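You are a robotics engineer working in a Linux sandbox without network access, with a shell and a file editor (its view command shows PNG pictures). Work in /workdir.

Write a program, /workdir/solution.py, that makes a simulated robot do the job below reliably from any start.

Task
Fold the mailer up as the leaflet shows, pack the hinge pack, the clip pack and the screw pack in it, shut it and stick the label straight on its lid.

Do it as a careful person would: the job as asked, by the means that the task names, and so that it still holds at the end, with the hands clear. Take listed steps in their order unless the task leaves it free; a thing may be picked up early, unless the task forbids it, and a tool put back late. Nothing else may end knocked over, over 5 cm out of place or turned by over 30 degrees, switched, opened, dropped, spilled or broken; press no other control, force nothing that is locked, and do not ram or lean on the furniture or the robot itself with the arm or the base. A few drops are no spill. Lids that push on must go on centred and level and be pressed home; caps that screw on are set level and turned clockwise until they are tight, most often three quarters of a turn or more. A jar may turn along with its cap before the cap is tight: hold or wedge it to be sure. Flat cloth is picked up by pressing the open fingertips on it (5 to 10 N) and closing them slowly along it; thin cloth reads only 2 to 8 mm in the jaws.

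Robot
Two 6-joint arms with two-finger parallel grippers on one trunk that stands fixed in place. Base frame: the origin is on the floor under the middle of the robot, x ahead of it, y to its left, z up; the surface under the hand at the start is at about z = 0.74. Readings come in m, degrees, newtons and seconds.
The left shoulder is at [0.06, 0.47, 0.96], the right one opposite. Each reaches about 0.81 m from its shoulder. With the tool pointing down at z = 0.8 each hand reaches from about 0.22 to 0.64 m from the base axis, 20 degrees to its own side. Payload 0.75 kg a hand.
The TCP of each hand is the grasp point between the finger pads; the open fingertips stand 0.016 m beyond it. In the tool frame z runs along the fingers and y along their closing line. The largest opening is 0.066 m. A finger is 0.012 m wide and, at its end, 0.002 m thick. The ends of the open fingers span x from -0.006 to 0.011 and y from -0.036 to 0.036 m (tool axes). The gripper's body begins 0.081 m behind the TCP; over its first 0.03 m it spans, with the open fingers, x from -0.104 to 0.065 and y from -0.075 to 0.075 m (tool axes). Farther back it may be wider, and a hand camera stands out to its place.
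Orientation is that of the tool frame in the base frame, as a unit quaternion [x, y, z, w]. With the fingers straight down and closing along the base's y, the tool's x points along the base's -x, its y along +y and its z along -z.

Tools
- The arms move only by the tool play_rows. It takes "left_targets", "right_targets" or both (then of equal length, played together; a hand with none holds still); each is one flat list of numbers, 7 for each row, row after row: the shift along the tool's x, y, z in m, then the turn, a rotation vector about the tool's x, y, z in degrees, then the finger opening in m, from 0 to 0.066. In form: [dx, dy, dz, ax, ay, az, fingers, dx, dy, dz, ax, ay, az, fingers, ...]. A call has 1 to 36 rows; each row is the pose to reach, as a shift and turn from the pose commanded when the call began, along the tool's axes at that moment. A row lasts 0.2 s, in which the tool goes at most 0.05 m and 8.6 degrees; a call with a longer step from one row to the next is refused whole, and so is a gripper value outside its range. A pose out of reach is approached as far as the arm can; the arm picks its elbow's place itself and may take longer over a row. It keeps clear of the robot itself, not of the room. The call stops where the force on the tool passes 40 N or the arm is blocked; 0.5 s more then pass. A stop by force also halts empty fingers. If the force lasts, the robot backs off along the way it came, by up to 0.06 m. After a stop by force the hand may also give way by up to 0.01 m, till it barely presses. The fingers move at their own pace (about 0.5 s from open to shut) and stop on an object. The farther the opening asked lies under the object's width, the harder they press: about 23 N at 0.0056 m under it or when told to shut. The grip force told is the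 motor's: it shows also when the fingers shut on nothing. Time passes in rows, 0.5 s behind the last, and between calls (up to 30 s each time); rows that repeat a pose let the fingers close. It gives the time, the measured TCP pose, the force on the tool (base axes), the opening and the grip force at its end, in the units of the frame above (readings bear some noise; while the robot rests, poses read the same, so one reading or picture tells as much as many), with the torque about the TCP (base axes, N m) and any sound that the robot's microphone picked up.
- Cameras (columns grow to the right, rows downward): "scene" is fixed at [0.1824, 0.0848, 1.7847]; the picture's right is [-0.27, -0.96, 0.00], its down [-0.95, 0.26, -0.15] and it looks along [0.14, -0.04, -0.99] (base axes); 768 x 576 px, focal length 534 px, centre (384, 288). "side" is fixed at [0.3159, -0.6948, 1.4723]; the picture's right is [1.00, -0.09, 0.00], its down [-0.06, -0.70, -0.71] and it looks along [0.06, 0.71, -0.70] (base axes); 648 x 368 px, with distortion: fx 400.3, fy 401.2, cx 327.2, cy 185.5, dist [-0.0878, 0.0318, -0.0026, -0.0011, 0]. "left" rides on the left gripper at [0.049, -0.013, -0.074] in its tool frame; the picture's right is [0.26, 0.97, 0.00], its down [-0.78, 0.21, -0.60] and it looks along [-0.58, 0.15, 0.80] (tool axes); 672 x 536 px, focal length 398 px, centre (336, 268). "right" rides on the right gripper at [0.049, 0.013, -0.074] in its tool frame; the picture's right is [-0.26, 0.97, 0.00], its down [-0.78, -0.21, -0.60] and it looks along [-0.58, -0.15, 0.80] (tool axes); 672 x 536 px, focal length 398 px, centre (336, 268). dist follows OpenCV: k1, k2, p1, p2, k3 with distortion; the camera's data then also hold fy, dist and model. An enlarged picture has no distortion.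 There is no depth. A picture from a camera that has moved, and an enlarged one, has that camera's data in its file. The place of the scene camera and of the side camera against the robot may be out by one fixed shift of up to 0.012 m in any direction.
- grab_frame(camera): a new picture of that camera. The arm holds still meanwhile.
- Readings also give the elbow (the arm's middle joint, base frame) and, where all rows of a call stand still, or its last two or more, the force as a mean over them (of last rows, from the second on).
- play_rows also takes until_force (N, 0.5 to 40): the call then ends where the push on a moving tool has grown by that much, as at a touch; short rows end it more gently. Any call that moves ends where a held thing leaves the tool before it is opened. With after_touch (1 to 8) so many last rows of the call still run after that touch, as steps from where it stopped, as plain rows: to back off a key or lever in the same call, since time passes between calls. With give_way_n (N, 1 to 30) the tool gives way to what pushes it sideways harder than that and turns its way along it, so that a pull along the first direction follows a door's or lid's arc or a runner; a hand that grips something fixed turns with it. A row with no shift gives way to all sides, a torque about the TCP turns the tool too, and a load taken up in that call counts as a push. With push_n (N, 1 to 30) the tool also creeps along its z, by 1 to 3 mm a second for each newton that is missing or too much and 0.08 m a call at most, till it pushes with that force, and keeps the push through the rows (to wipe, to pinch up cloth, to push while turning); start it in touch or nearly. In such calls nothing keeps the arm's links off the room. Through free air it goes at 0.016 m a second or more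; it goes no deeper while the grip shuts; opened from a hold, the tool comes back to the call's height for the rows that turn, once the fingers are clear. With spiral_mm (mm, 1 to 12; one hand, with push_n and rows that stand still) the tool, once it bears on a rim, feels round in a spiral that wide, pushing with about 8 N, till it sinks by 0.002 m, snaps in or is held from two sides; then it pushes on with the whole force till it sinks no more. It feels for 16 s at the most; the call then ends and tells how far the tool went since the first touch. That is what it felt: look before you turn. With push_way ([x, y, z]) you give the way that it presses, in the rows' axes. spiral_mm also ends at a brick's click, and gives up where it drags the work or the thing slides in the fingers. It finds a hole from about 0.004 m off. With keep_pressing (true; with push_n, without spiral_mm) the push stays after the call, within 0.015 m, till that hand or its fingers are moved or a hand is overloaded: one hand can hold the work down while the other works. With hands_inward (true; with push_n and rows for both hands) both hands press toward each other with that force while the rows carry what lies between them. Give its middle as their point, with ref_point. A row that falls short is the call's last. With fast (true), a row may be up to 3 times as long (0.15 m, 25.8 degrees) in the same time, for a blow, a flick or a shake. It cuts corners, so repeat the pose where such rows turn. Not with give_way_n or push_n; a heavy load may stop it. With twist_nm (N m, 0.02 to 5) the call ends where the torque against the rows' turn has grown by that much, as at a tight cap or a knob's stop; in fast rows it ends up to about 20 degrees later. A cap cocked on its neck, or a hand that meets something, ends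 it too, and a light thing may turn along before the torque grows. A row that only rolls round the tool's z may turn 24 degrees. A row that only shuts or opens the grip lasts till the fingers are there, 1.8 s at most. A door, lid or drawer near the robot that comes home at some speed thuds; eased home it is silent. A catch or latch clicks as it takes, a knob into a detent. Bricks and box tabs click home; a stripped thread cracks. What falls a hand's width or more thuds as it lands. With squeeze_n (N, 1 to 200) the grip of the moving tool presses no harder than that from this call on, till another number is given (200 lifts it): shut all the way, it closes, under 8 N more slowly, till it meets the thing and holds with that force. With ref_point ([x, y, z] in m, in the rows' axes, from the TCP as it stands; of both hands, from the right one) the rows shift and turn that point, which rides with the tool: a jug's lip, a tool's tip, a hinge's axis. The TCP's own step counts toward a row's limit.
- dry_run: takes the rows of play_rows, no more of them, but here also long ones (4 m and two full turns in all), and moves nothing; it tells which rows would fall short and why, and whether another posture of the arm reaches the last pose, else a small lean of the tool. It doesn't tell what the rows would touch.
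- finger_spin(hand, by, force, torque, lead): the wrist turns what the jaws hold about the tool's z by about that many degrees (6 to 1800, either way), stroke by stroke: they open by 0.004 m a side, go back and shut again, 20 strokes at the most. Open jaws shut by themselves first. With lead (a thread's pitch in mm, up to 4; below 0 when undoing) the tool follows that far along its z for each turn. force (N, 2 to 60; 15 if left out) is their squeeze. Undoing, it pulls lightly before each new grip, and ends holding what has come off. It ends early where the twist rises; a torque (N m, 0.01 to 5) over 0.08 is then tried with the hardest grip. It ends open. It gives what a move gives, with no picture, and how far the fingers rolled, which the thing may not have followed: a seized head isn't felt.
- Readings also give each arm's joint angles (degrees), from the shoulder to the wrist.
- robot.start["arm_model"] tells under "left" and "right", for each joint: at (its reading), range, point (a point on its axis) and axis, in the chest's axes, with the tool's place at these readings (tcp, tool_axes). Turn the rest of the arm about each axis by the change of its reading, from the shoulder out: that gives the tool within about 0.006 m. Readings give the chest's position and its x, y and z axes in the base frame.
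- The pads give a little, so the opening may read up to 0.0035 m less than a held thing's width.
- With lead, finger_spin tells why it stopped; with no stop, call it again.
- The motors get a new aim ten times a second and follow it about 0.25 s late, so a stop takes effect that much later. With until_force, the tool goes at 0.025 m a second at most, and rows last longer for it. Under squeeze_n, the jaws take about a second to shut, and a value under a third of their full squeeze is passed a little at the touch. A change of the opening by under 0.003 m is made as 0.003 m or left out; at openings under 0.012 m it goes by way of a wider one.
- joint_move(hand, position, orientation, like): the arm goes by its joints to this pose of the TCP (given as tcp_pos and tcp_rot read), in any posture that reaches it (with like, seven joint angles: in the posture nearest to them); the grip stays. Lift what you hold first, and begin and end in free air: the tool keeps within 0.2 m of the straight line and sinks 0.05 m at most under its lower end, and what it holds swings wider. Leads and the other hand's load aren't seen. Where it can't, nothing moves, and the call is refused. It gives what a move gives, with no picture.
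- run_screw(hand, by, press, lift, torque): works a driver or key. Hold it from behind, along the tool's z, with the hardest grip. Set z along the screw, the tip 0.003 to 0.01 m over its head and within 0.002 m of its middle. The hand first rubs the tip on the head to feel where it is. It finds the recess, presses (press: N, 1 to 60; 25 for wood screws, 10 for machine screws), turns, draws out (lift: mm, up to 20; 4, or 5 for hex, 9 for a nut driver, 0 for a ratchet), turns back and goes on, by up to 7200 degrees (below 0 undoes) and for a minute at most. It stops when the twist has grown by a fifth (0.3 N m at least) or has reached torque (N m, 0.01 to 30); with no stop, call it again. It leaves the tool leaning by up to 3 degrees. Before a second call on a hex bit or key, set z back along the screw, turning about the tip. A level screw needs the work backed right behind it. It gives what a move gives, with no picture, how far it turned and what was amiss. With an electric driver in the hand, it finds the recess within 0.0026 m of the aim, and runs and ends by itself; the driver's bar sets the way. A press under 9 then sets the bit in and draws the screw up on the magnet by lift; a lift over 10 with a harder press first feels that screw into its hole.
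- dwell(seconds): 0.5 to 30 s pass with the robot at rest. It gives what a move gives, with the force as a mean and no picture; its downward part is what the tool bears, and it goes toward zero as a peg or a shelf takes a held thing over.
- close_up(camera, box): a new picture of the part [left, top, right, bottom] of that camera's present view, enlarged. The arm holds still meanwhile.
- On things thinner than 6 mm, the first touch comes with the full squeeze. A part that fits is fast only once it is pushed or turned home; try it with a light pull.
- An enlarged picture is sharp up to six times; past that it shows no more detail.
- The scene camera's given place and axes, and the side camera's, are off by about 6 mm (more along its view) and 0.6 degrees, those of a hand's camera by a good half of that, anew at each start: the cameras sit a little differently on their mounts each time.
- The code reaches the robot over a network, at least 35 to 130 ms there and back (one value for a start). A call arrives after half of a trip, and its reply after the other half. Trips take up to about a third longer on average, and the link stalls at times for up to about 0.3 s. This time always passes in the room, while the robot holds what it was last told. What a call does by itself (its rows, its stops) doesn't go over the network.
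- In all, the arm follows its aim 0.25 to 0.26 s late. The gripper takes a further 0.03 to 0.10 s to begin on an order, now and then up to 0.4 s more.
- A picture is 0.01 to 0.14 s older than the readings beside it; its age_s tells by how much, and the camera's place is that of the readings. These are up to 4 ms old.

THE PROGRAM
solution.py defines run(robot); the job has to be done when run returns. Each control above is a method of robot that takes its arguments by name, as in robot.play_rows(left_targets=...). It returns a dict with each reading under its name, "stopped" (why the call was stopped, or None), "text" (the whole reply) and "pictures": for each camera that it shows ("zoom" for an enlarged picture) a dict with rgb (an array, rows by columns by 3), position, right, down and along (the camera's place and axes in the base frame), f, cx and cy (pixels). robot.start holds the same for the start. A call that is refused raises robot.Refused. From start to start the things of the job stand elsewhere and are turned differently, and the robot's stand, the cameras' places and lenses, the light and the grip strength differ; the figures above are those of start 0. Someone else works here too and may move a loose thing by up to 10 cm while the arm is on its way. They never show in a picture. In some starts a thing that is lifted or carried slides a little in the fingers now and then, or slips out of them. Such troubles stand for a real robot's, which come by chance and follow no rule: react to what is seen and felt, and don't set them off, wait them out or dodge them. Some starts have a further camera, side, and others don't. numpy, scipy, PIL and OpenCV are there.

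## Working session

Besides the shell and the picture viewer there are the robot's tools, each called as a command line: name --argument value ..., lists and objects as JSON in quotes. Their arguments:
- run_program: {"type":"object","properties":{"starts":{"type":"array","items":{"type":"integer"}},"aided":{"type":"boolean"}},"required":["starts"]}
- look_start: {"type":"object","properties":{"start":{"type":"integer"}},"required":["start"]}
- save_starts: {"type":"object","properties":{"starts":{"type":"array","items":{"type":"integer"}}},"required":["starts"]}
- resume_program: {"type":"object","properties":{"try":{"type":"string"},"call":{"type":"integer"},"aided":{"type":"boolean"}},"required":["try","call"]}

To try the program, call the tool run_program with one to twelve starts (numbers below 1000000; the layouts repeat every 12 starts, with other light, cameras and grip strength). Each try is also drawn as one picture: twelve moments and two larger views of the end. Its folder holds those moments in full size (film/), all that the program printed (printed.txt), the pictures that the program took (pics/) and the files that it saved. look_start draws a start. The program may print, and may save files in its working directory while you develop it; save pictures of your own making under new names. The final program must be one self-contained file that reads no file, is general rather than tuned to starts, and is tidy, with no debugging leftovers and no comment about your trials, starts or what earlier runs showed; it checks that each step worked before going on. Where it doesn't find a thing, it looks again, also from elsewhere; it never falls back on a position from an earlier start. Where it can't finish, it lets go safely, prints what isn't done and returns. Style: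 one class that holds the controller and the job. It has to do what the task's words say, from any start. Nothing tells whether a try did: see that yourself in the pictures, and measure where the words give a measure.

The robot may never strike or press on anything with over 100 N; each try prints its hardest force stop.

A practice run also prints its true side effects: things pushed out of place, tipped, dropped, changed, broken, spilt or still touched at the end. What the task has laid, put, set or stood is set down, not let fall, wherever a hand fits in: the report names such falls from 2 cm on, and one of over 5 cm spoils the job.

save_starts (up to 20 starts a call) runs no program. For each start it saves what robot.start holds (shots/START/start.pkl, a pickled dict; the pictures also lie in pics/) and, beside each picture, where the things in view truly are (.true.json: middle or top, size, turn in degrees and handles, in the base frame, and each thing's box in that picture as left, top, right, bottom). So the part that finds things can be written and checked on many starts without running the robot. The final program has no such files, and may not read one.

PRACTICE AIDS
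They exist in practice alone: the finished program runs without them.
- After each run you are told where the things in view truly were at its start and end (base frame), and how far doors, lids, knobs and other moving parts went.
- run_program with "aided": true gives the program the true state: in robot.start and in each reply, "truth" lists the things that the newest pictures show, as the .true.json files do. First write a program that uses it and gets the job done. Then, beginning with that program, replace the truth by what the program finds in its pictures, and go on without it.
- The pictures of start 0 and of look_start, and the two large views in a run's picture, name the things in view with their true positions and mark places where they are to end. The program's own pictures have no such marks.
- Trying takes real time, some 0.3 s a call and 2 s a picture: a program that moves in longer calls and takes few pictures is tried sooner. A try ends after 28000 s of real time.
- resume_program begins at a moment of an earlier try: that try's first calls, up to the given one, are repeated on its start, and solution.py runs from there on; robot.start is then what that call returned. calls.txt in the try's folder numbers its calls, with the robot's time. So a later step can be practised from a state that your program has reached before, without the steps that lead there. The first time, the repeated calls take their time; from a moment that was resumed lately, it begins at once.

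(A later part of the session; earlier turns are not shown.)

run_program --starts '[167,168,169,170,171,172,173,174,175,176,177,178]'

```text
start 167: the program ran to its end; ended at 1291 s after 720 calls; force stops 0; side effects: none; picture: runs/131_start167/film.png
truly, at the start (base frame, m): mailer middle [0.342, 0.01, 0.741], turned -81.0 degrees; hinge pack middle [0.405, 0.234, 0.748], turned 148.0 degrees; mailer inside top [0.346, 0.011, 0.743], turned -81.0 degrees; clip pack middle [0.309, 0.279, 0.748], turned -4.0 degrees; screw pack middle [0.574, 0.427, 0.748], turned 124.0 degrees; label middle [0.455, -0.427, 0.815], turned -66.0 degrees; mailer left inner wall middle [0.313, 0.195, 0.741], turned to 0.0 degrees (shut 90.0, open 0.0); mailer right outer wall middle [0.362, -0.114, 0.741], turned to -0.0 degrees (shut 90.0, open 0.0); mailer left wall top middle [0.317, 0.165, 0.741], turned to 0.0 degrees (shut 90.0, open 0.0); mailer right wall top middle [0.367, -0.145, 0.741], turned to 0.0 degrees (shut 90.0, open 0.0); mailer right front ear middle [0.282, -0.12, 0.741], turned to -0.0 degrees (shut 90.0, open 0.0); mailer right inner wall middle [0.371, -0.175, 0.741], turned to 0.0 degrees (shut 90.0, open 0.0); mailer left back ear middle [0.403, 0.14, 0.741], turned to 0.0 degrees (shut 90.0, open 0.0); mailer left outer wall middle [0.322, 0.135, 0.741], turned to -0.0 degrees (shut 90.0, open 0.0); mailer right back ear middle [0.44, -0.094, 0.741], turned to 0.0 degrees (shut 90.0, open 0.0); mailer front wall middle [0.262, -0.003, 0.741], turned to -0.0 degrees (shut 90.0, open 0.0)
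truly, at the end (base frame, m): mailer middle [0.386, 0.051, 0.741], turned -88.0 degrees; hinge pack middle [0.396, 0.003, 0.751], turned 3.0 degrees; mailer inside top [0.39, 0.051, 0.743], turned -88.0 degrees; clip pack middle [0.388, 0.104, 0.751], turned -179.0 degrees; screw pack middle [0.391, 0.055, 0.751], turned -177.0 degrees; label middle [0.388, 0.029, 0.796], turned -88.0 degrees; label feeder middle [0.492, -0.411, 0.777], turned -66.0 degrees; mailer left wall top middle [0.382, 0.146, 0.796], turned to 94.7 degrees (shut 90.0, open 0.0); mailer left front ear middle [0.351, 0.144, 0.768], turned to 89.5 degrees (shut 90.0, open 0.0); mailer left outer wall middle [0.382, 0.149, 0.769], turned to 89.5 degrees (shut 90.0, open 0.0); mailer left inner wall middle [0.382, 0.142, 0.769], turned to 84.6 degrees (shut 90.0, open 0.0); mailer left lid wing middle [0.383, 0.134, 0.774], turned to 98.9 degrees (shut 90.0, open 0.0); mailer left back ear middle [0.412, 0.147, 0.767], turned to 89.5 degrees (shut 90.0, open 0.0); mailer right wall top middle [0.39, -0.045, 0.796], turned to 93.7 degrees (shut 90.0, open 0.0); mailer lid middle [0.387, 0.051, 0.794], turned to 91.5 degrees (shut 90.0, open 0.0); mailer front wall middle [0.332, 0.048, 0.769], turned to 89.4 degrees (shut 90.0, open 0.0)
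truly, parts that move: mailer left inner wall turns from 90 (shut) to 0 (open) degrees: 0 at the start, 0 to 108.9 on the way, 84.6 at the end; mailer right outer wall turns from 90 (shut) to 0 (open) degrees: -0 at the start, -0 to 90.6 on the way, 89.5 at the end; mailer left wall top turns from 90 (shut) to 0 (open) degrees: 0 at the start, 0 to 98.4 on the way, 94.7 at the end; mailer right wall top turns from 90 (shut) to 0 (open) degrees: 0 at the start, -1.3 to 98.8 on the way, 93.7 at the end; mailer right front ear turns from 90 (shut) to 0 (open) degrees: -0 at the start, -45.8 to 154.3 on the way, 89.5 at the end; mailer right inner wall turns from 90 (shut) to 0 (open) degrees: 0 at the start, 0 to 101.1 on the way, 85.6 at the end; mailer left back ear turns from 90 (shut) to 0 (open) degrees: 0 at the start, -27.8 to 143.6 on the way, 89.5 at the end; mailer left outer wall turns from 90 (shut) to 0 (open) degrees: -0 at the start, -0 to 90.6 on the way, 89.5 at the end
The mailer is folded, packed, shut and labelled.

start 168: the program ran to its end; ended at 1376 s after 782 calls; force stops 0; side effects: none; picture: runs/131_start168/film.png
truly, at the start (base frame, m): mailer middle [0.317, 0.055, 0.741], turned -78.0 degrees; hinge pack middle [0.272, 0.342, 0.748], turned -142.0 degrees; mailer inside top [0.321, 0.055, 0.743], turned -78.0 degrees; clip pack middle [0.572, 0.273, 0.748], turned -105.0 degrees; screw pack middle [0.392, 0.307, 0.748], turned 17.0 degrees; label middle [0.462, -0.352, 0.815], turned -79.0 degrees; mailer right outer wall middle [0.343, -0.069, 0.741], turned to -0.0 degrees (shut 90.0, open 0.0); mailer right wall top middle [0.35, -0.099, 0.741], turned to 0.0 degrees (shut 90.0, open 0.0); mailer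 right back ear middle [0.42, -0.045, 0.741], turned to 0.0 degrees (shut 90.0, open 0.0); mailer right front ear middle [0.263, -0.078, 0.741], turned to -0.0 degrees (shut 90.0, open 0.0); mailer right inner wall middle [0.356, -0.128, 0.741], turned to 0.0 degrees (shut 90.0, open 0.0); mailer back wall middle [0.397, 0.072, 0.741], turned to -0.0 degrees (shut 90.0, open 0.0); mailer front wall middle [0.238, 0.038, 0.741], turned to 0.0 degrees (shut 90.0, open 0.0); mailer right lid wing middle [0.498, -0.016, 0.741], turned to 0.0 degrees (shut 90.0, open 0.0); mailer lid middle [0.475, 0.088, 0.741], turned to -0.0 degrees (shut 90.0, open 0.0); mailer left back ear middle [0.371, 0.187, 0.741], turned to 0.0 degrees (shut 90.0, open 0.0)
truly, at the end (base frame, m): mailer middle [0.38, 0.034, 0.741], turned -87.0 degrees; hinge pack middle [0.388, -0.013, 0.751], turned 3.0 degrees; mailer inside top [0.384, 0.034, 0.743], turned -87.0 degrees; clip pack middle [0.383, 0.087, 0.751], turned -177.0 degrees; screw pack middle [0.388, 0.039, 0.751], turned 2.0 degrees; label middle [0.381, 0.015, 0.796], turned -88.0 degrees; label feeder middle [0.501, -0.344, 0.777], turned -79.0 degrees; mailer left wall top middle [0.375, 0.129, 0.796], turned to 93.5 degrees (shut 90.0, open 0.0); mailer left front ear middle [0.344, 0.127, 0.768], turned to 89.5 degrees (shut 90.0, open 0.0); mailer left outer wall middle [0.375, 0.132, 0.769], turned to 89.5 degrees (shut 90.0, open 0.0); mailer left inner wall middle [0.375, 0.125, 0.769], turned to 85.7 degrees (shut 90.0, open 0.0); mailer left lid wing middle [0.376, 0.119, 0.774], turned to 96.6 degrees (shut 90.0, open 0.0); mailer left back ear middle [0.405, 0.131, 0.767], turned to 89.5 degrees (shut 90.0, open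 0.0); mailer right wall top middle [0.385, -0.061, 0.796], turned to 93.9 degrees (shut 90.0, open 0.0); mailer right front ear middle [0.354, -0.063, 0.768], turned to 89.5 degrees (shut 90.0, open 0.0); mailer right outer wall middle [0.385, -0.064, 0.769], turned to 89.5 degrees (shut 90.0, open 0.0)
truly, parts that move: mailer right outer wall turns from 90 (shut) to 0 (open) degrees: -0 at the start, -0 to 90.5 on the way, 89.5 at the end; mailer right wall top turns from 90 (shut) to 0 (open) degrees: 0 at the start, -0.9 to 98.5 on the way, 93.9 at the end; mailer right back ear turns from 90 (shut) to 0 (open) degrees: 0 at the start, -28.9 to 156.3 on the way, 89.5 at the end; mailer right front ear turns from 90 (shut) to 0 (open) degrees: -0 at the start, -54.2 to 152.4 on the way, 89.5 at the end; mailer right inner wall turns from 90 (shut) to 0 (open) degrees: 0 at the start, 0 to 108.9 on the way, 85.3 at the end; mailer back wall turns from 90 (shut) to 0 (open) degrees: -0 at the start, -0 to 148.4 on the way, 91 at the end; mailer front wall turns from 90 (shut) to 0 (open) degrees: 0 at the start, 0 to 153.5 on the way, 89.4 at the end; mailer right lid wing turns from 90 (shut) to 0 (open) degrees: 0 at the start, 0 to 167.7 on the way, 97.6 at the end
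The mailer is folded, packed, shut and labelled.

start 169: the program ran to its end; ended at 1347 s after 747 calls; force stops 0; side effects: none; picture: runs/131_start169/film.png
truly, at the start (base frame, m): mailer middle [0.378, -0.066, 0.741], turned -108.0 degrees; hinge pack middle [0.285, 0.295, 0.748], turned 98.0 degrees; mailer inside top [0.382, -0.067, 0.743], turned -108.0 degrees; clip pack middle [0.409, 0.444, 0.748], turned 17.0 degrees; screw pack middle [0.445, 0.286, 0.748], turned 161.0 degrees; label middle [0.438, -0.335, 0.815], turned -117.0 degrees; mailer front wall middle [0.301, -0.041, 0.741], turned to 0.0 degrees (shut 90.0, open 0.0); mailer back wall middle [0.456, -0.092, 0.741], turned to -0.0 degrees (shut 90.0, open 0.0); mailer right outer wall middle [0.339, -0.186, 0.741], turned to -0.0 degrees (shut 90.0, open 0.0); mailer right front ear middle [0.265, -0.154, 0.741], turned to -0.0 degrees (shut 90.0, open 0.0); mailer left front ear middle [0.339, 0.071, 0.741], turned to -0.0 degrees (shut 90.0, open 0.0); mailer left outer wall middle [0.417, 0.054, 0.741], turned to -0.0 degrees (shut 90.0, open 0.0); mailer right wall top middle [0.33, -0.215, 0.741], turned to 0.0 degrees (shut 90.0, open 0.0); mailer right back ear middle [0.418, -0.204, 0.741], turned to 0.0 degrees (shut 90.0, open 0.0); mailer left inner wall middle [0.436, 0.112, 0.741], turned to 0.0 degrees (shut 90.0, open 0.0); mailer left back ear middle [0.491, 0.022, 0.741], turned to 0.0 degrees (shut 90.0, open 0.0)
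truly, at the end (base frame, m): mailer middle [0.396, 0.046, 0.741], turned -90.0 degrees; hinge pack middle [0.404, -0.001, 0.751], turned 1.0 degrees; mailer inside top [0.4, 0.046, 0.743], turned -90.0 degrees; clip pack middle [0.399, 0.099, 0.751], turned 179.0 degrees; screw pack middle [0.402, 0.049, 0.751], turned 0.0 degrees; label middle [0.396, 0.026, 0.796], turned -89.0 degrees; label feeder middle [0.474, -0.354, 0.777], turned -117.0 degrees; mailer left wall top middle [0.396, 0.141, 0.796], turned to 94.0 degrees (shut 90.0, open 0.0); mailer left front ear middle [0.365, 0.141, 0.768], turned to 89.5 degrees (shut 90.0, open 0.0); mailer left outer wall middle [0.396, 0.145, 0.769], turned to 89.5 degrees (shut 90.0, open 0.0); mailer left inner wall middle [0.396, 0.137, 0.769], turned to 85.3 degrees (shut 90.0, open 0.0); mailer left lid wing middle [0.396, 0.13, 0.774], turned to 99.1 degrees (shut 90.0, open 0.0); mailer left back ear middle [0.426, 0.141, 0.767], turned to 89.5 degrees (shut 90.0, open 0.0); mailer right wall top middle [0.397, -0.049, 0.796], turned to 94.8 degrees (shut 90.0, open 0.0); mailer right front ear middle [0.366, -0.049, 0.768], turned to 89.5 degrees (shut 90.0, open 0.0); mailer right outer wall middle [0.397, -0.053, 0.769], turned to 89.5 degrees (shut 90.0, open 0.0)
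truly, parts that move: mailer front wall turns from 90 (shut) to 0 (open) degrees: 0 at the start, 0 to 151.6 on the way, 89.3 at the end; mailer back wall turns from 90 (shut) to 0 (open) degrees: -0 at the start, -0.1 to 146.2 on the way, 91.2 at the end; mailer right outer wall turns from 90 (shut) to 0 (open) degrees: -0 at the start, -0 to 90.5 on the way, 89.5 at the end; mailer right front ear turns from 90 (shut) to 0 (open) degrees: -0 at the start, -47.3 to 152.8 on the way, 89.5 at the end; mailer left front ear turns from 90 (shut) to 0 (open) degrees: -0 at the start, -47.3 to 150.7 on the way, 89.5 at the end; mailer left outer wall turns from 90 (shut) to 0 (open) degrees: -0 at the start, -0 to 90.6 on the way, 89.5 at the end; mailer right wall top turns from 90 (shut) to 0 (open) degrees: 0 at the start, -0.9 to 98.8 on the way, 94.8 at the end; mailer right back ear turns from 90 (shut) to 0 (open) degrees: 0 at the start, -23.6 to 159.5 on the way, 89.5 at the end
The mailer is folded, packed, shut and labelled.

start 170: the program ran to its end; ended at 510 s after 334 calls; force stops 1, the hardest at 42 N; side effects: pk mailer is still touched; pk mailer front is still touched; pk mailer does not stay where it was left; picture: runs/131_start170/film.png
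truly, at the start (base frame, m): mailer middle [0.362, 0.025, 0.741], turned -60.0 degrees; hinge pack middle [0.578, 0.421, 0.748], turned 56.0 degrees; mailer inside top [0.366, 0.027, 0.743], turned -60.0 degrees; clip pack middle [0.495, 0.289, 0.748], turned 142.0 degrees; screw pack middle [0.389, 0.27, 0.748], turned 108.0 degrees; label middle [0.368, -0.345, 0.815], turned -82.0 degrees; mailer right front ear middle [0.352, -0.118, 0.741], turned to -0.0 degrees (shut 90.0, open 0.0); mailer right outer wall middle [0.425, -0.084, 0.741], turned to -0.0 degrees (shut 90.0, open 0.0); mailer front wall middle [0.292, -0.016, 0.741], turned to 0.0 degrees (shut 90.0, open 0.0); mailer right wall top middle [0.44, -0.111, 0.741], turned to 0.0 degrees (shut 90.0, open 0.0); mailer right inner wall middle [0.456, -0.137, 0.741], turned to 0.0 degrees (shut 90.0, open 0.0); mailer right back ear middle [0.491, -0.038, 0.741], turned to 0.0 degrees (shut 90.0, open 0.0); mailer back wall middle [0.433, 0.066, 0.741], turned to -0.0 degrees (shut 90.0, open 0.0); mailer left back ear middle [0.373, 0.168, 0.741], turned to 0.0 degrees (shut 90.0, open 0.0); mailer left inner wall middle [0.269, 0.187, 0.741], turned to 0.0 degrees (shut 90.0, open 0.0); mailer left wall top middle [0.284, 0.161, 0.741], turned to 0.0 degrees (shut 90.0, open 0.0)
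truly, at the end (base frame, m): mailer middle [0.362, -0.46, 0.94], turned 152.0 degrees; hinge pack middle [0.578, 0.421, 0.748], turned 56.0 degrees; mailer inside top [0.36, -0.464, 0.94], turned 152.0 degrees; clip pack middle [0.495, 0.289, 0.748], turned 142.0 degrees; screw pack middle [0.379, 0.35, 0.748], turned 108.0 degrees; label middle [0.368, -0.345, 0.815], turned -82.0 degrees; mailer right front ear middle [0.297, -0.365, 1.012], turned to -31.0 degrees (shut 90.0, open 0.0); mailer right outer wall middle [0.253, -0.402, 0.967], turned to 0.1 degrees (shut 90.0, open 0.0); mailer right wall top middle [0.227, -0.388, 0.973], turned to -0.7 degrees (shut 90.0, open 0.0); mailer right back ear middle [0.228, -0.466, 0.965], turned to -11.1 degrees (shut 90.0, open 0.0); mailer right inner wall middle [0.201, -0.374, 0.979], turned to 0.7 degrees (shut 90.0, open 0.0); mailer front wall middle [0.39, -0.428, 0.986], turned to 85.6 degrees (shut 90.0, open 0.0); mailer back wall middle [0.332, -0.518, 0.944], turned to 80.4 degrees (shut 90.0, open 0.0); mailer right lid wing middle [0.233, -0.512, 1.033], turned to 0.1 degrees (shut 90.0, open 0.0); mailer lid middle [0.325, -0.561, 1.01], turned to 0.2 degrees (shut 90.0, open 0.0); mailer left front ear middle [0.496, -0.471, 0.964], turned to -31.0 degrees (shut 90.0, open 0.0)
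truly, parts that move: mailer right front ear turns from 90 (shut) to 0 (open) degrees: -0 at the start, -58.3 to -0 on the way, -31 at the end; mailer right outer wall turns from 90 (shut) to 0 (open) degrees: -0 at the start, -0 to 0.1 on the way, 0.1 at the end; mailer front wall turns from 90 (shut) to 0 (open) degrees: 0 at the start, 0 to 154.7 on the way, 85.6 at the end; mailer right wall top turns from 90 (shut) to 0 (open) degrees: 0 at the start, -0.9 to 0 on the way, -0.7 at the end; mailer right inner wall turns from 90 (shut) to 0 (open) degrees: 0 at the start, 0 to 1 on the way, 0.7 at the end; mailer right back ear turns from 90 (shut) to 0 (open) degrees: 0 at the start, -27.5 to 0.1 on the way, -11.1 at the end; mailer back wall turns from 90 (shut) to 0 (open) degrees: -0 at the start, -0.1 to 147.7 on the way, 80.4 at the end; mailer left back ear turns from 90 (shut) to 0 (open) degrees: 0 at the start, -27.5 to 0.1 on the way, -11.1 at the end
Trouble with the back wall: stopped in row 2 (right hand): the force on the tool passed its limit at 42 N (the readings are from after the stop); the commanded pose is now the measured one
Trouble with the left ears: the mailer is not to be seen
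Not done: the left ears and all that follows (the mailer is not to be seen).

start 171: the program ran to its end; ended at 1021 s after 548 calls; force stops 2, the hardest at 43 N; side effects: none; picture: runs/131_start171/film.png
truly, at the start (base frame, m): mailer middle [0.374, 0.008, 0.741], turned -57.0 degrees; hinge pack middle [0.638, 0.41, 0.748], turned 112.0 degrees; mailer inside top [0.378, 0.011, 0.743], turned -57.0 degrees; clip pack middle [0.364, 0.407, 0.748], turned 64.0 degrees; screw pack middle [0.53, 0.456, 0.748], turned 45.0 degrees; label middle [0.515, -0.35, 0.815], turned -95.0 degrees; mailer front wall middle [0.306, -0.036, 0.741], turned to -0.0 degrees (shut 90.0, open 0.0); mailer right front ear middle [0.371, -0.135, 0.741], turned to -0.0 degrees (shut 90.0, open 0.0); mailer right outer wall middle [0.443, -0.097, 0.741], turned to -0.0 degrees (shut 90.0, open 0.0); mailer right wall top middle [0.459, -0.123, 0.741], turned to 0.0 degrees (shut 90.0, open 0.0); mailer back wall middle [0.443, 0.053, 0.741], turned to -0.0 degrees (shut 90.0, open 0.0); mailer left back ear middle [0.377, 0.151, 0.741], turned to 0.0 degrees (shut 90.0, open 0.0); mailer left inner wall middle [0.272, 0.166, 0.741], turned to 0.0 degrees (shut 90.0, open 0.0); mailer right back ear middle [0.506, -0.047, 0.741], turned to 0.0 degrees (shut 90.0, open 0.0); mailer right inner wall middle [0.476, -0.149, 0.741], turned to 0.0 degrees (shut 90.0, open 0.0); mailer left lid wing middle [0.452, 0.186, 0.741], turned to 0.0 degrees (shut 90.0, open 0.0)
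truly, at the end (base frame, m): mailer middle [0.398, -0.072, 0.741], turned -83.0 degrees; hinge pack middle [0.638, 0.41, 0.748], turned 112.0 degrees; mailer inside top [0.401, -0.071, 0.743], turned -83.0 degrees; clip pack middle [0.364, 0.407, 0.748], turned 64.0 degrees; screw pack middle [0.53, 0.456, 0.748], turned 45.0 degrees; label middle [0.515, -0.35, 0.815], turned -95.0 degrees; mailer right front ear middle [0.345, -0.193, 0.768], turned to -35.6 degrees (shut 90.0, open 0.0); mailer right inner wall middle [0.422, -0.257, 0.742], turned to 0.4 degrees (shut 90.0, open 0.0); mailer right wall top middle [0.418, -0.227, 0.742], turned to -0.3 degrees (shut 90.0, open 0.0); mailer right lid wing middle [0.495, -0.167, 0.846], turned to 0.1 degrees (shut 90.0, open 0.0); label feeder middle [0.555, -0.354, 0.777], turned -95.0 degrees; mailer right outer wall middle [0.414, -0.197, 0.742], turned to 0.4 degrees (shut 90.0, open 0.0); mailer right back ear middle [0.479, -0.18, 0.765], turned to -14.3 degrees (shut 90.0, open 0.0); mailer left inner wall middle [0.378, 0.079, 0.812], turned to 2.3 degrees (shut 90.0, open 0.0); mailer front wall middle [0.344, -0.079, 0.769], turned to 89.7 degrees (shut 90.0, open 0.0); mailer left wall top middle [0.38, 0.062, 0.787], turned to 1.3 degrees (shut 90.0, open 0.0)
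truly, parts that move: mailer front wall turns from 90 (shut) to 0 (open) degrees: -0 at the start, -0 to 156.9 on the way, 89.7 at the end; mailer right front ear turns from 90 (shut) to 0 (open) degrees: -0 at the start, -65.5 to -0 on the way, -35.6 at the end; mailer right outer wall turns from 90 (shut) to 0 (open) degrees: -0 at the start, -0 to 5.6 on the way, 0.4 at the end; mailer right wall top turns from 90 (shut) to 0 (open) degrees: 0 at the start, -0.9 to 0 on the way, -0.3 at the end; mailer back wall turns from 90 (shut) to 0 (open) degrees: -0 at the start, -0.1 to 149.9 on the way, 74.1 at the end; mailer left back ear turns from 90 (shut) to 0 (open) degrees: 0 at the start, -35.4 to 124.9 on the way, 74.6 at the end; mailer left inner wall turns from 90 (shut) to 0 (open) degrees: 0 at the start, -12.4 to 37.6 on the way, 2.3 at the end; mailer right back ear turns from 90 (shut) to 0 (open) degrees: 0 at the start, -35.4 to 0.1 on the way, -14.3 at the end
Trouble with the left inner wall: stopped in row 6 (left hand): the force on the tool passed its limit at 40 N (the readings are from after the stop); the commanded pose is now the measured one
Trouble with the left inner wall: stopped in row 6 (left hand): the force on the tool passed its limit at 43 N (the readings are from after the stop); the commanded pose is now the measured one
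Not done: the left inner wall and all that follows (4 tries did not do it).

start 172: the program ran to its end; ended at 1499 s after 845 calls; force stops 0; side effects: none; picture: runs/131_start172/film.png
truly, at the start (base frame, m): mailer middle [0.445, 0.052, 0.741], turned 132.0 degrees; hinge pack middle [0.326, 0.297, 0.748], turned 48.0 degrees; mailer inside top [0.442, 0.049, 0.743], turned 132.0 degrees; clip pack middle [0.466, 0.257, 0.748], turned -32.0 degrees; screw pack middle [0.52, 0.369, 0.748], turned -151.0 degrees; label middle [0.499, -0.4, 0.815], turned -89.0 degrees; mailer right front ear middle [0.425, 0.194, 0.741], turned to -0.0 degrees (shut 90.0, open 0.0); mailer right inner wall middle [0.32, 0.191, 0.741], turned to 0.0 degrees (shut 90.0, open 0.0); mailer right wall top middle [0.34, 0.169, 0.741], turned to 0.0 degrees (shut 90.0, open 0.0); mailer right outer wall middle [0.361, 0.146, 0.741], turned to -0.0 degrees (shut 90.0, open 0.0); mailer front wall middle [0.505, 0.106, 0.741], turned to 0.0 degrees (shut 90.0, open 0.0); mailer lid middle [0.324, -0.056, 0.741], turned to -0.0 degrees (shut 90.0, open 0.0); mailer tuck flap middle [0.268, -0.107, 0.741], turned to -0.0 degrees (shut 90.0, open 0.0); mailer right lid wing middle [0.252, 0.023, 0.741], turned to 0.0 degrees (shut 90.0, open 0.0); mailer back wall middle [0.384, -0.003, 0.741], turned to -0.0 degrees (shut 90.0, open 0.0); mailer right back ear middle [0.306, 0.087, 0.741], turned to 0.0 degrees (shut 90.0, open 0.0)
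truly, at the end (base frame, m): mailer middle [0.393, 0.044, 0.741], turned -90.0 degrees; hinge pack middle [0.398, -0.004, 0.751], turned -180.0 degrees; mailer inside top [0.397, 0.044, 0.743], turned -90.0 degrees; clip pack middle [0.401, 0.097, 0.751], turned 1.0 degrees; screw pack middle [0.399, 0.047, 0.751], turned -180.0 degrees; label middle [0.394, 0.021, 0.796], turned -91.0 degrees; label feeder middle [0.539, -0.399, 0.777], turned -89.0 degrees; mailer left wall top middle [0.393, 0.14, 0.796], turned to 94.6 degrees (shut 90.0, open 0.0); mailer left front ear middle [0.362, 0.14, 0.768], turned to 89.5 degrees (shut 90.0, open 0.0); mailer left outer wall middle [0.393, 0.143, 0.769], turned to 89.5 degrees (shut 90.0, open 0.0); mailer left inner wall middle [0.393, 0.136, 0.769], turned to 84.6 degrees (shut 90.0, open 0.0); mailer left lid wing middle [0.393, 0.13, 0.774], turned to 92.9 degrees (shut 90.0, open 0.0); mailer left back ear middle [0.422, 0.14, 0.767], turned to 89.5 degrees (shut 90.0, open 0.0); mailer right wall top middle [0.393, -0.051, 0.796], turned to 93.6 degrees (shut 90.0, open 0.0); mailer right front ear middle [0.362, -0.051, 0.768], turned to 89.5 degrees (shut 90.0, open 0.0); mailer right outer wall middle [0.393, -0.054, 0.769], turned to 89.5 degrees (shut 90.0, open 0.0)
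truly, parts that move: mailer right front ear turns from 90 (shut) to 0 (open) degrees: -0 at the start, -59.7 to 164.4 on the way, 89.5 at the end; mailer right inner wall turns from 90 (shut) to 0 (open) degrees: 0 at the start, 0 to 106.2 on the way, 85.7 at the end; mailer right wall top turns from 90 (shut) to 0 (open) degrees: 0 at the start, -0.9 to 98.7 on the way, 93.6 at the end; mailer right outer wall turns from 90 (shut) to 0 (open) degrees: -0 at the start, -0 to 90.5 on the way, 89.5 at the end; mailer front wall turns from 90 (shut) to 0 (open) degrees: 0 at the start, 0 to 155.1 on the way, 89.4 at the end; mailer lid turns from 90 (shut) to 0 (open) degrees: -0 at the start, -4.7 to 91.5 on the way, 91.5 at the end; mailer tuck flap turns from 90 (shut) to 0 (open) degrees: -0 at the start, -0 to 117.7 on the way, 88 at the end; mailer right lid wing turns from 90 (shut) to 0 (open) degrees: 0 at the start, -1.5 to 172 on the way, 97.3 at the end
Trouble with the left ears: a hand fell short of its way
Trouble with the screw pack: the screw pack is not in the fingers
The mailer is folded, packed, shut and labelled.

start 173: the program ran to its end; ended at 1324 s after 764 calls; force stops 0; side effects: none; picture: runs/131_start173/film.png
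truly, at the start (base frame, m): mailer middle [0.425, -0.042, 0.741], turned 75.0 degrees; hinge pack middle [0.348, 0.477, 0.748], turned 92.0 degrees; mailer inside top [0.421, -0.041, 0.743], turned 75.0 degrees; clip pack middle [0.49, 0.266, 0.748], turned -87.0 degrees; screw pack middle [0.505, 0.356, 0.748], turned -62.0 degrees; label middle [0.528, -0.341, 0.815], turned -76.0 degrees; mailer left back ear middle [0.317, -0.136, 0.741], turned to 0.0 degrees (shut 90.0, open 0.0); mailer left outer wall middle [0.393, -0.164, 0.741], turned to -0.0 degrees (shut 90.0, open 0.0); mailer back wall middle [0.346, -0.021, 0.741], turned to -0.0 degrees (shut 90.0, open 0.0); mailer left lid wing middle [0.241, -0.104, 0.741], turned to 0.0 degrees (shut 90.0, open 0.0); mailer left wall top middle [0.385, -0.194, 0.741], turned to 0.0 degrees (shut 90.0, open 0.0); mailer left inner wall middle [0.377, -0.223, 0.741], turned to 0.0 degrees (shut 90.0, open 0.0); mailer lid middle [0.269, 0.0, 0.741], turned to -0.0 degrees (shut 90.0, open 0.0); mailer left front ear middle [0.472, -0.177, 0.741], turned to -0.0 degrees (shut 90.0, open 0.0); mailer right inner wall middle [0.474, 0.139, 0.741], turned to 0.0 degrees (shut 90.0, open 0.0); mailer front wall middle [0.504, -0.063, 0.741], turned to 0.0 degrees (shut 90.0, open 0.0)
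truly, at the end (base frame, m): mailer middle [0.39, 0.042, 0.741], turned -85.0 degrees; hinge pack middle [0.399, -0.001, 0.751], turned 5.0 degrees; mailer inside top [0.394, 0.042, 0.743], turned -85.0 degrees; clip pack middle [0.396, 0.094, 0.751], turned -176.0 degrees; screw pack middle [0.392, 0.048, 0.751], turned -176.0 degrees; label middle [0.391, 0.021, 0.796], turned -85.0 degrees; mailer left wall top middle [0.382, 0.137, 0.796], turned to 94.6 degrees (shut 90.0, open 0.0); label feeder middle [0.567, -0.331, 0.777], turned -76.0 degrees; mailer left front ear middle [0.352, 0.134, 0.768], turned to 89.5 degrees (shut 90.0, open 0.0); mailer left outer wall middle [0.382, 0.14, 0.769], turned to 89.5 degrees (shut 90.0, open 0.0); mailer left inner wall middle [0.383, 0.133, 0.769], turned to 84.6 degrees (shut 90.0, open 0.0); mailer left lid wing middle [0.384, 0.127, 0.774], turned to 92.7 degrees (shut 90.0, open 0.0); mailer left back ear middle [0.412, 0.139, 0.767], turned to 89.5 degrees (shut 90.0, open 0.0); mailer right wall top middle [0.398, -0.053, 0.796], turned to 94.2 degrees (shut 90.0, open 0.0); mailer right front ear middle [0.367, -0.056, 0.768], turned to 89.5 degrees (shut 90.0, open 0.0); mailer lid middle [0.391, 0.042, 0.794], turned to 91.4 degrees (shut 90.0, open 0.0)
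truly, parts that move: mailer left back ear turns from 90 (shut) to 0 (open) degrees: 0 at the start, -27.2 to 140.8 on the way, 89.5 at the end; mailer left outer wall turns from 90 (shut) to 0 (open) degrees: -0 at the start, -0 to 90.7 on the way, 89.5 at the end; mailer back wall turns from 90 (shut) to 0 (open) degrees: -0 at the start, -0 to 145.5 on the way, 91.1 at the end; mailer left lid wing turns from 90 (shut) to 0 (open) degrees: 0 at the start, -0.4 to 164.3 on the way, 92.7 at the end; mailer left wall top turns from 90 (shut) to 0 (open) degrees: 0 at the start, -1.2 to 98.2 on the way, 94.6 at the end; mailer left inner wall turns from 90 (shut) to 0 (open) degrees: 0 at the start, 0 to 109.9 on the way, 84.6 at the end; mailer lid turns from 90 (shut) to 0 (open) degrees: -0 at the start, -4.4 to 91.5 on the way, 91.4 at the end; mailer left front ear turns from 90 (shut) to 0 (open) degrees: -0 at the start, -51.3 to 151.5 on the way, 89.5 at the end
The mailer is folded, packed, shut and labelled.

start 174: the program ran to its end; ended at 1498 s after 873 calls; force stops 0; side effects: none; picture: runs/131_start174/film.png
truly, at the start (base frame, m): mailer middle [0.508, 0.097, 0.741], turned 86.0 degrees; hinge pack middle [0.343, 0.304, 0.748], turned 1.0 degrees; mailer inside top [0.504, 0.098, 0.743], turned 86.0 degrees; clip pack middle [0.611, 0.439, 0.748], turned -79.0 degrees; screw pack middle [0.447, 0.422, 0.748], turned -105.0 degrees; label middle [0.46, -0.365, 0.815], turned -56.0 degrees; mailer left lid wing middle [0.339, 0.001, 0.741], turned to 0.0 degrees (shut 90.0, open 0.0); mailer tuck flap middle [0.271, 0.113, 0.741], turned to -0.0 degrees (shut 90.0, open 0.0); mailer lid middle [0.347, 0.108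, 0.741], turned to -0.0 degrees (shut 90.0, open 0.0); mailer left back ear middle [0.42, -0.016, 0.741], turned to 0.0 degrees (shut 90.0, open 0.0); mailer back wall middle [0.426, 0.103, 0.741], turned to -0.0 degrees (shut 90.0, open 0.0); mailer right inner wall middle [0.52, 0.284, 0.741], turned to 0.0 degrees (shut 90.0, open 0.0); mailer right back ear middle [0.436, 0.221, 0.741], turned to 0.0 degrees (shut 90.0, open 0.0); mailer right wall top middle [0.518, 0.254, 0.741], turned to 0.0 degrees (shut 90.0, open 0.0); mailer left outer wall middle [0.5, -0.028, 0.741], turned to -0.0 degrees (shut 90.0, open 0.0); mailer right lid wing middle [0.353, 0.215, 0.741], turned to 0.0 degrees (shut 90.0, open 0.0)
truly, at the end (base frame, m): mailer middle [0.394, 0.044, 0.741], turned -89.0 degrees; hinge pack middle [0.399, -0.003, 0.751], turned -179.0 degrees; mailer inside top [0.398, 0.044, 0.743], turned -89.0 degrees; clip pack middle [0.391, 0.096, 0.751], turned -179.0 degrees; screw pack middle [0.403, 0.047, 0.751], turned -179.0 degrees; label middle [0.396, 0.02, 0.796], turned -90.0 degrees; label feeder middle [0.493, -0.343, 0.777], turned -56.0 degrees; mailer left wall top middle [0.392, 0.139, 0.796], turned to 94.1 degrees (shut 90.0, open 0.0); mailer left front ear middle [0.361, 0.138, 0.768], turned to 89.5 degrees (shut 90.0, open 0.0); mailer left outer wall middle [0.392, 0.142, 0.769], turned to 89.5 degrees (shut 90.0, open 0.0); mailer left inner wall middle [0.392, 0.135, 0.769], turned to 85.1 degrees (shut 90.0, open 0.0); mailer left lid wing middle [0.393, 0.129, 0.774], turned to 95.8 degrees (shut 90.0, open 0.0); mailer left back ear middle [0.422, 0.139, 0.767], turned to 89.5 degrees (shut 90.0, open 0.0); mailer right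 wall top middle [0.396, -0.052, 0.796], turned to 93.9 degrees (shut 90.0, open 0.0); mailer right front ear middle [0.366, -0.052, 0.768], turned to 89.5 degrees (shut 90.0, open 0.0); mailer right outer wall middle [0.396, -0.055, 0.769], turned to 89.5 degrees (shut 90.0, open 0.0)
truly, parts that move: mailer left lid wing turns from 90 (shut) to 0 (open) degrees: 0 at the start, -0.8 to 168.3 on the way, 95.8 at the end; mailer tuck flap turns from 90 (shut) to 0 (open) degrees: -0 at the start, -0 to 116.6 on the way, 88 at the end; mailer lid turns from 90 (shut) to 0 (open) degrees: -0 at the start, -5.7 to 91.5 on the way, 91.5 at the end; mailer left back ear turns from 90 (shut) to 0 (open) degrees: 0 at the start, -35.3 to 143.9 on the way, 89.5 at the end; mailer back wall turns from 90 (shut) to 0 (open) degrees: -0 at the start, -0.1 to 144.4 on the way, 91 at the end; mailer right inner wall turns from 90 (shut) to 0 (open) degrees: 0 at the start, 0 to 109.4 on the way, 85.4 at the end; mailer right back ear turns from 90 (shut) to 0 (open) degrees: 0 at the start, -35.3 to 161.7 on the way, 89.5 at the end; mailer right wall top turns from 90 (shut) to 0 (open) degrees: 0 at the start, -1.3 to 98.9 on the way, 93.9 at the end
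Trouble with shutting the lid: the lid does not go down
The mailer is folded, packed, shut and labelled.

start 175: the program ran to its end; ended at 1306 s after 730 calls; force stops 0; side effects: none; picture: runs/131_start175/film.png
truly, at the start (base frame, m): mailer middle [0.354, -0.072, 0.741], turned -92.0 degrees; hinge pack middle [0.525, 0.358, 0.748], turned 7.0 degrees; mailer inside top [0.358, -0.073, 0.743], turned -92.0 degrees; clip pack middle [0.441, 0.27, 0.748], turned 37.0 degrees; screw pack middle [0.287, 0.274, 0.748], turned -92.0 degrees; label middle [0.457, -0.408, 0.815], turned -115.0 degrees; mailer left inner wall middle [0.361, 0.115, 0.741], turned to 0.0 degrees (shut 90.0, open 0.0); mailer front wall middle [0.273, -0.07, 0.741], turned to 0.0 degrees (shut 90.0, open 0.0); mailer left wall top middle [0.36, 0.084, 0.741], turned to 0.0 degrees (shut 90.0, open 0.0); mailer right front ear middle [0.27, -0.188, 0.741], turned to -0.0 degrees (shut 90.0, open 0.0); mailer left outer wall middle [0.359, 0.053, 0.741], turned to -0.0 degrees (shut 90.0, open 0.0); mailer left front ear middle [0.278, 0.049, 0.741], turned to -0.0 degrees (shut 90.0, open 0.0); mailer right outer wall middle [0.349, -0.198, 0.741], turned to -0.0 degrees (shut 90.0, open 0.0); mailer right wall top middle [0.348, -0.229, 0.741], turned to 0.0 degrees (shut 90.0, open 0.0); mailer left back ear middle [0.438, 0.043, 0.741], turned to 0.0 degrees (shut 90.0, open 0.0); mailer back wall middle [0.436, -0.075, 0.741], turned to -0.0 degrees (shut 90.0, open 0.0)
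truly, at the end (base frame, m): mailer middle [0.388, 0.041, 0.741], turned -86.0 degrees; hinge pack middle [0.398, -0.006, 0.751], turned 4.0 degrees; mailer inside top [0.392, 0.041, 0.743], turned -86.0 degrees; clip pack middle [0.391, 0.093, 0.751], turned 3.0 degrees; screw pack middle [0.396, 0.045, 0.751], turned -176.0 degrees; label middle [0.388, 0.017, 0.796], turned -86.0 degrees; label feeder middle [0.494, -0.426, 0.777], turned -115.0 degrees; mailer left wall top middle [0.382, 0.136, 0.796], turned to 94.6 degrees (shut 90.0, open 0.0); mailer left front ear middle [0.352, 0.134, 0.768], turned to 89.5 degrees (shut 90.0, open 0.0); mailer left outer wall middle [0.382, 0.139, 0.769], turned to 89.5 degrees (shut 90.0, open 0.0); mailer left inner wall middle [0.382, 0.132, 0.769], turned to 84.6 degrees (shut 90.0, open 0.0); mailer left lid wing middle [0.383, 0.126, 0.774], turned to 96.5 degrees (shut 90.0, open 0.0); mailer left back ear middle [0.412, 0.138, 0.767], turned to 89.5 degrees (shut 90.0, open 0.0); mailer right wall top middle [0.395, -0.054, 0.796], turned to 93.9 degrees (shut 90.0, open 0.0); mailer right front ear middle [0.364, -0.056, 0.768], turned to 89.5 degrees (shut 90.0, open 0.0); mailer lid middle [0.389, 0.041, 0.794], turned to 91.4 degrees (shut 90.0, open 0.0)
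truly, parts that move: mailer left inner wall turns from 90 (shut) to 0 (open) degrees: 0 at the start, 0 to 108.9 on the way, 84.6 at the end; mailer front wall turns from 90 (shut) to 0 (open) degrees: 0 at the start, 0 to 154 on the way, 89.3 at the end; mailer left wall top turns from 90 (shut) to 0 (open) degrees: 0 at the start, -1.3 to 98.1 on the way, 94.6 at the end; mailer right front ear turns from 90 (shut) to 0 (open) degrees: -0 at the start, -56.1 to 152.2 on the way, 89.5 at the end; mailer left outer wall turns from 90 (shut) to 0 (open) degrees: -0 at the start, -0 to 90.5 on the way, 89.5 at the end; mailer left front ear turns from 90 (shut) to 0 (open) degrees: -0 at the start, -56.1 to 151.4 on the way, 89.5 at the end; mailer right outer wall turns from 90 (shut) to 0 (open) degrees: -0 at the start, -0 to 90.6 on the way, 89.5 at the end; mailer right wall top turns from 90 (shut) to 0 (open) degrees: 0 at the start, -0.7 to 97.8 on the way, 93.9 at the end
The mailer is folded, packed, shut and labelled.

start 176: the program ran to its end; ended at 1410 s after 778 calls; force stops 0; side effects: none; picture: runs/131_start176/film.png
truly, at the start (base frame, m): mailer middle [0.362, 0.046, 0.741], turned -106.0 degrees; hinge pack middle [0.403, 0.446, 0.748], turned 23.0 degrees; mailer inside top [0.365, 0.045, 0.743], turned -106.0 degrees; clip pack middle [0.505, 0.281, 0.748], turned -174.0 degrees; screw pack middle [0.555, 0.214, 0.748], turned 92.0 degrees; label middle [0.396, -0.329, 0.815], turned -90.0 degrees; mailer right front ear middle [0.253, -0.047, 0.741], turned to -0.0 degrees (shut 90.0, open 0.0); mailer right outer wall middle [0.328, -0.076, 0.741], turned to -0.0 degrees (shut 90.0, open 0.0); mailer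 front wall middle [0.283, 0.067, 0.741], turned to 0.0 degrees (shut 90.0, open 0.0); mailer right wall top middle [0.32, -0.106, 0.741], turned to 0.0 degrees (shut 90.0, open 0.0); mailer left inner wall middle [0.412, 0.226, 0.741], turned to 0.0 degrees (shut 90.0, open 0.0); mailer right inner wall middle [0.311, -0.135, 0.741], turned to 0.0 degrees (shut 90.0, open 0.0); mailer left wall top middle [0.404, 0.197, 0.741], turned to 0.0 degrees (shut 90.0, open 0.0); mailer left front ear middle [0.316, 0.181, 0.741], turned to -0.0 degrees (shut 90.0, open 0.0); mailer right back ear middle [0.407, -0.09, 0.741], turned to 0.0 degrees (shut 90.0, open 0.0); mailer left outer wall middle [0.395, 0.167, 0.741], turned to -0.0 degrees (shut 90.0, open 0.0)
truly, at the end (base frame, m): mailer middle [0.379, 0.051, 0.741], turned -88.0 degrees; hinge pack middle [0.383, 0.004, 0.751], turned -177.0 degrees; mailer inside top [0.383, 0.051, 0.743], turned -88.0 degrees; clip pack middle [0.38, 0.103, 0.751], turned -179.0 degrees; screw pack middle [0.384, 0.056, 0.751], turned -178.0 degrees; label middle [0.381, 0.028, 0.796], turned -88.0 degrees; label feeder middle [0.436, -0.329, 0.777], turned -90.0 degrees; mailer left wall top middle [0.376, 0.146, 0.796], turned to 93.0 degrees (shut 90.0, open 0.0); mailer left front ear middle [0.345, 0.144, 0.768], turned to 89.5 degrees (shut 90.0, open 0.0); mailer left outer wall middle [0.376, 0.149, 0.769], turned to 89.5 degrees (shut 90.0, open 0.0); mailer left inner wall middle [0.376, 0.142, 0.769], turned to 86.2 degrees (shut 90.0, open 0.0); mailer left lid wing middle [0.377, 0.136, 0.774], turned to 94.9 degrees (shut 90.0, open 0.0); mailer left back ear middle [0.406, 0.147, 0.767], turned to 89.5 degrees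 (shut 90.0, open 0.0); mailer right wall top middle [0.383, -0.045, 0.796], turned to 93.8 degrees (shut 90.0, open 0.0); mailer right front ear middle [0.352, -0.046, 0.768], turned to 89.5 degrees (shut 90.0, open 0.0); mailer lid middle [0.38, 0.051, 0.794], turned to 91.5 degrees (shut 90.0, open 0.0)
truly, parts that move: mailer right front ear turns from 90 (shut) to 0 (open) degrees: -0 at the start, -59.6 to 156.5 on the way, 89.5 at the end; mailer right outer wall turns from 90 (shut) to 0 (open) degrees: -0 at the start, -0 to 90.5 on the way, 89.5 at the end; mailer front wall turns from 90 (shut) to 0 (open) degrees: 0 at the start, 0 to 155.1 on the way, 89.4 at the end; mailer right wall top turns from 90 (shut) to 0 (open) degrees: 0 at the start, -1.2 to 98.7 on the way, 93.8 at the end; mailer left inner wall turns from 90 (shut) to 0 (open) degrees: 0 at the start, 0 to 109.5 on the way, 86.2 at the end; mailer right inner wall turns from 90 (shut) to 0 (open) degrees: 0 at the start, 0 to 108.8 on the way, 85.4 at the end; mailer left wall top turns from 90 (shut) to 0 (open) degrees: 0 at the start, 0 to 98.9 on the way, 93 at the end; mailer left front ear turns from 90 (shut) to 0 (open) degrees: -0 at the start, -59.6 to 151.1 on the way, 89.5 at the end
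The mailer is folded, packed, shut and labelled.

start 177: the program ran to its end; ended at 1047 s after 610 calls; force stops 0; side effects: none; picture: runs/131_start177/film.png
truly, at the start (base frame, m): mailer middle [0.315, -0.093, 0.741], turned -113.0 degrees; hinge pack middle [0.574, 0.249, 0.748], turned 100.0 degrees; mailer inside top [0.319, -0.094, 0.743], turned -113.0 degrees; clip pack middle [0.352, 0.274, 0.748], turned 154.0 degrees; screw pack middle [0.239, 0.28, 0.748], turned -44.0 degrees; label middle [0.536, -0.411, 0.815], turned -113.0 degrees; mailer left inner wall middle [0.389, 0.079, 0.741], turned to 0.0 degrees (shut 90.0, open 0.0); mailer left wall top middle [0.377, 0.052, 0.741], turned to 0.0 degrees (shut 90.0, open 0.0); mailer left front ear middle [0.288, 0.048, 0.741], turned to -0.0 degrees (shut 90.0, open 0.0); mailer left outer wall middle [0.365, 0.023, 0.741], turned to -0.0 degrees (shut 90.0, open 0.0); mailer front wall middle [0.241, -0.061, 0.741], turned to 0.0 degrees (shut 90.0, open 0.0); mailer right front ear middle [0.195, -0.17, 0.741], turned to -0.0 degrees (shut 90.0, open 0.0); mailer right outer wall middle [0.266, -0.209, 0.741], turned to -0.0 degrees (shut 90.0, open 0.0); mailer right wall top middle [0.254, -0.237, 0.741], turned to 0.0 degrees (shut 90.0, open 0.0); mailer back wall middle [0.39, -0.125, 0.741], turned to -0.0 degrees (shut 90.0, open 0.0); mailer left back ear middle [0.436, -0.015, 0.741], turned to 0.0 degrees (shut 90.0, open 0.0)
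truly, at the end (base frame, m): mailer middle [0.397, -0.079, 0.741], turned -84.0 degrees; hinge pack middle [0.545, 0.288, 0.748], turned 100.0 degrees; mailer inside top [0.401, -0.078, 0.743], turned -84.0 degrees; clip pack middle [0.347, 0.348, 0.748], turned 154.0 degrees; screw pack middle [0.239, 0.28, 0.748], turned -44.0 degrees; label middle [0.536, -0.411, 0.815], turned -113.0 degrees; mailer right front ear middle [0.347, -0.202, 0.767], turned to -16.3 degrees (shut 90.0, open 0.0); mailer right inner wall middle [0.416, -0.265, 0.743], turned to 0.4 degrees (shut 90.0, open 0.0); mailer right wall top middle [0.413, -0.235, 0.742], turned to -0.4 degrees (shut 90.0, open 0.0); mailer right lid wing middle [0.484, -0.178, 0.847], turned to 0.1 degrees (shut 90.0, open 0.0); mailer right outer wall middle [0.41, -0.204, 0.742], turned to 0.8 degrees (shut 90.0, open 0.0); label feeder middle [0.573, -0.427, 0.777], turned -113.0 degrees; mailer right back ear middle [0.476, -0.189, 0.765], turned to -20.6 degrees (shut 90.0, open 0.0); mailer left inner wall middle [0.383, 0.072, 0.813], turned to 0.8 degrees (shut 90.0, open 0.0); mailer front wall middle [0.342, -0.084, 0.769], turned to 85.7 degrees (shut 90.0, open 0.0); mailer tuck flap middle [0.49, -0.07, 0.921], turned to 0.2 degrees (shut 90.0, open 0.0)
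truly, parts that move: mailer left inner wall turns from 90 (shut) to 0 (open) degrees: 0 at the start, -13.7 to 15.8 on the way, 0.8 at the end; mailer left wall top turns from 90 (shut) to 0 (open) degrees: 0 at the start, -14.6 to 28.7 on the way, 1.9 at the end; mailer left front ear turns from 90 (shut) to 0 (open) degrees: -0 at the start, -33.7 to 153.5 on the way, 87.9 at the end; mailer left outer wall turns from 90 (shut) to 0 (open) degrees: -0 at the start, -0 to 92.8 on the way, 52.5 at the end; mailer front wall turns from 90 (shut) to 0 (open) degrees: 0 at the start, 0 to 148.2 on the way, 85.7 at the end; mailer right front ear turns from 90 (shut) to 0 (open) degrees: -0 at the start, -33.7 to -0 on the way, -16.3 at the end; mailer right outer wall turns from 90 (shut) to 0 (open) degrees: -0 at the start, -0 to 2.9 on the way, 0.8 at the end; mailer right wall top turns from 90 (shut) to 0 (open) degrees: 0 at the start, -0.6 to 0 on the way, -0.4 at the end
Not done: the left inner wall and all that follows (4 tries did not do it).

start 178: the program ran to its end; ended at 1507 s after 820 calls; force stops 0; side effects: none; picture: runs/131_start178/film.png
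truly, at the start (base frame, m): mailer middle [0.409, -0.11, 0.741], turned 58.0 degrees; hinge pack middle [0.45, 0.251, 0.748], turned -151.0 degrees; mailer inside top [0.406, -0.108, 0.743], turned 58.0 degrees; clip pack middle [0.342, 0.339, 0.748], turned -58.0 degrees; screw pack middle [0.627, 0.353, 0.748], turned -71.0 degrees; label middle [0.432, -0.352, 0.815], turned -99.0 degrees; mailer left back ear middle [0.278, -0.169, 0.741], turned to 0.0 degrees (shut 90.0, open 0.0); mailer left outer wall middle [0.343, -0.217, 0.741], turned to -0.0 degrees (shut 90.0, open 0.0); mailer back wall middle [0.339, -0.067, 0.741], turned to -0.0 degrees (shut 90.0, open 0.0); mailer left wall top middle [0.326, -0.243, 0.741], turned to 0.0 degrees (shut 90.0, open 0.0); mailer left lid wing middle [0.215, -0.116, 0.741], turned to 0.0 degrees (shut 90.0, open 0.0); mailer left inner wall middle [0.311, -0.269, 0.741], turned to 0.0 degrees (shut 90.0, open 0.0); mailer lid middle [0.272, -0.025, 0.741], turned to -0.0 degrees (shut 90.0, open 0.0); mailer left front ear middle [0.415, -0.253, 0.741], turned to -0.0 degrees (shut 90.0, open 0.0); mailer front wall middle [0.478, -0.153, 0.741], turned to 0.0 degrees (shut 90.0, open 0.0); mailer right back ear middle [0.403, 0.033, 0.741], turned to 0.0 degrees (shut 90.0, open 0.0)
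truly, at the end (base frame, m): mailer middle [0.392, 0.042, 0.741], turned -89.0 degrees; hinge pack middle [0.398, -0.003, 0.751], turned -179.0 degrees; clip pack middle [0.399, 0.094, 0.751], turned -179.0 degrees; screw pack middle [0.398, 0.047, 0.751], turned 1.0 degrees; label middle [0.393, 0.021, 0.796], turned -89.0 degrees; label feeder middle [0.472, -0.358, 0.777], turned -99.0 degrees; mailer left wall top middle [0.39, 0.137, 0.796], turned to 93.5 degrees (shut 90.0, open 0.0); mailer left front ear middle [0.359, 0.137, 0.768], turned to 89.5 degrees (shut 90.0, open 0.0); mailer left outer wall middle [0.39, 0.141, 0.769], turned to 89.5 degrees (shut 90.0, open 0.0); mailer left inner wall middle [0.39, 0.133, 0.769], turned to 85.8 degrees (shut 90.0, open 0.0); mailer left lid wing middle [0.391, 0.127, 0.774], turned to 96.8 degrees (shut 90.0, open 0.0); mailer left back ear middle [0.42, 0.138, 0.767], turned to 89.5 degrees (shut 90.0, open 0.0); mailer right wall top middle [0.394, -0.053, 0.796], turned to 93.4 degrees (shut 90.0, open 0.0); mailer lid middle [0.393, 0.042, 0.794], turned to 91.5 degrees (shut 90.0, open 0.0); mailer right front ear middle [0.363, -0.054, 0.768], turned to 89.5 degrees (shut 90.0, open 0.0); mailer right outer wall middle [0.394, -0.056, 0.769], turned to 89.5 degrees (shut 90.0, open 0.0)
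truly, parts that move: mailer left back ear turns from 90 (shut) to 0 (open) degrees: 0 at the start, -43.6 to 146.4 on the way, 89.5 at the end; mailer left outer wall turns from 90 (shut) to 0 (open) degrees: -0 at the start, -0 to 90.7 on the way, 89.5 at the end; mailer back wall turns from 90 (shut) to 0 (open) degrees: -0 at the start, -0 to 145.3 on the way, 91 at the end; mailer left wall top turns from 90 (shut) to 0 (open) degrees: 0 at the start, -8.1 to 98.7 on the way, 93.5 at the end; mailer left lid wing turns from 90 (shut) to 0 (open) degrees: 0 at the start, -0.1 to 163.1 on the way, 96.8 at the end; mailer left inner wall turns from 90 (shut) to 0 (open) degrees: 0 at the start, -16.5 to 109.4 on the way, 85.8 at the end; mailer lid turns from 90 (shut) to 0 (open) degrees: -0 at the start, -4.2 to 91.5 on the way, 91.5 at the end; mailer left front ear turns from 90 (shut) to 0 (open) degrees: -0 at the start, -54.8 to 149.4 on the way, 89.5 at the end
The mailer is folded, packed, shut and labelled.
```

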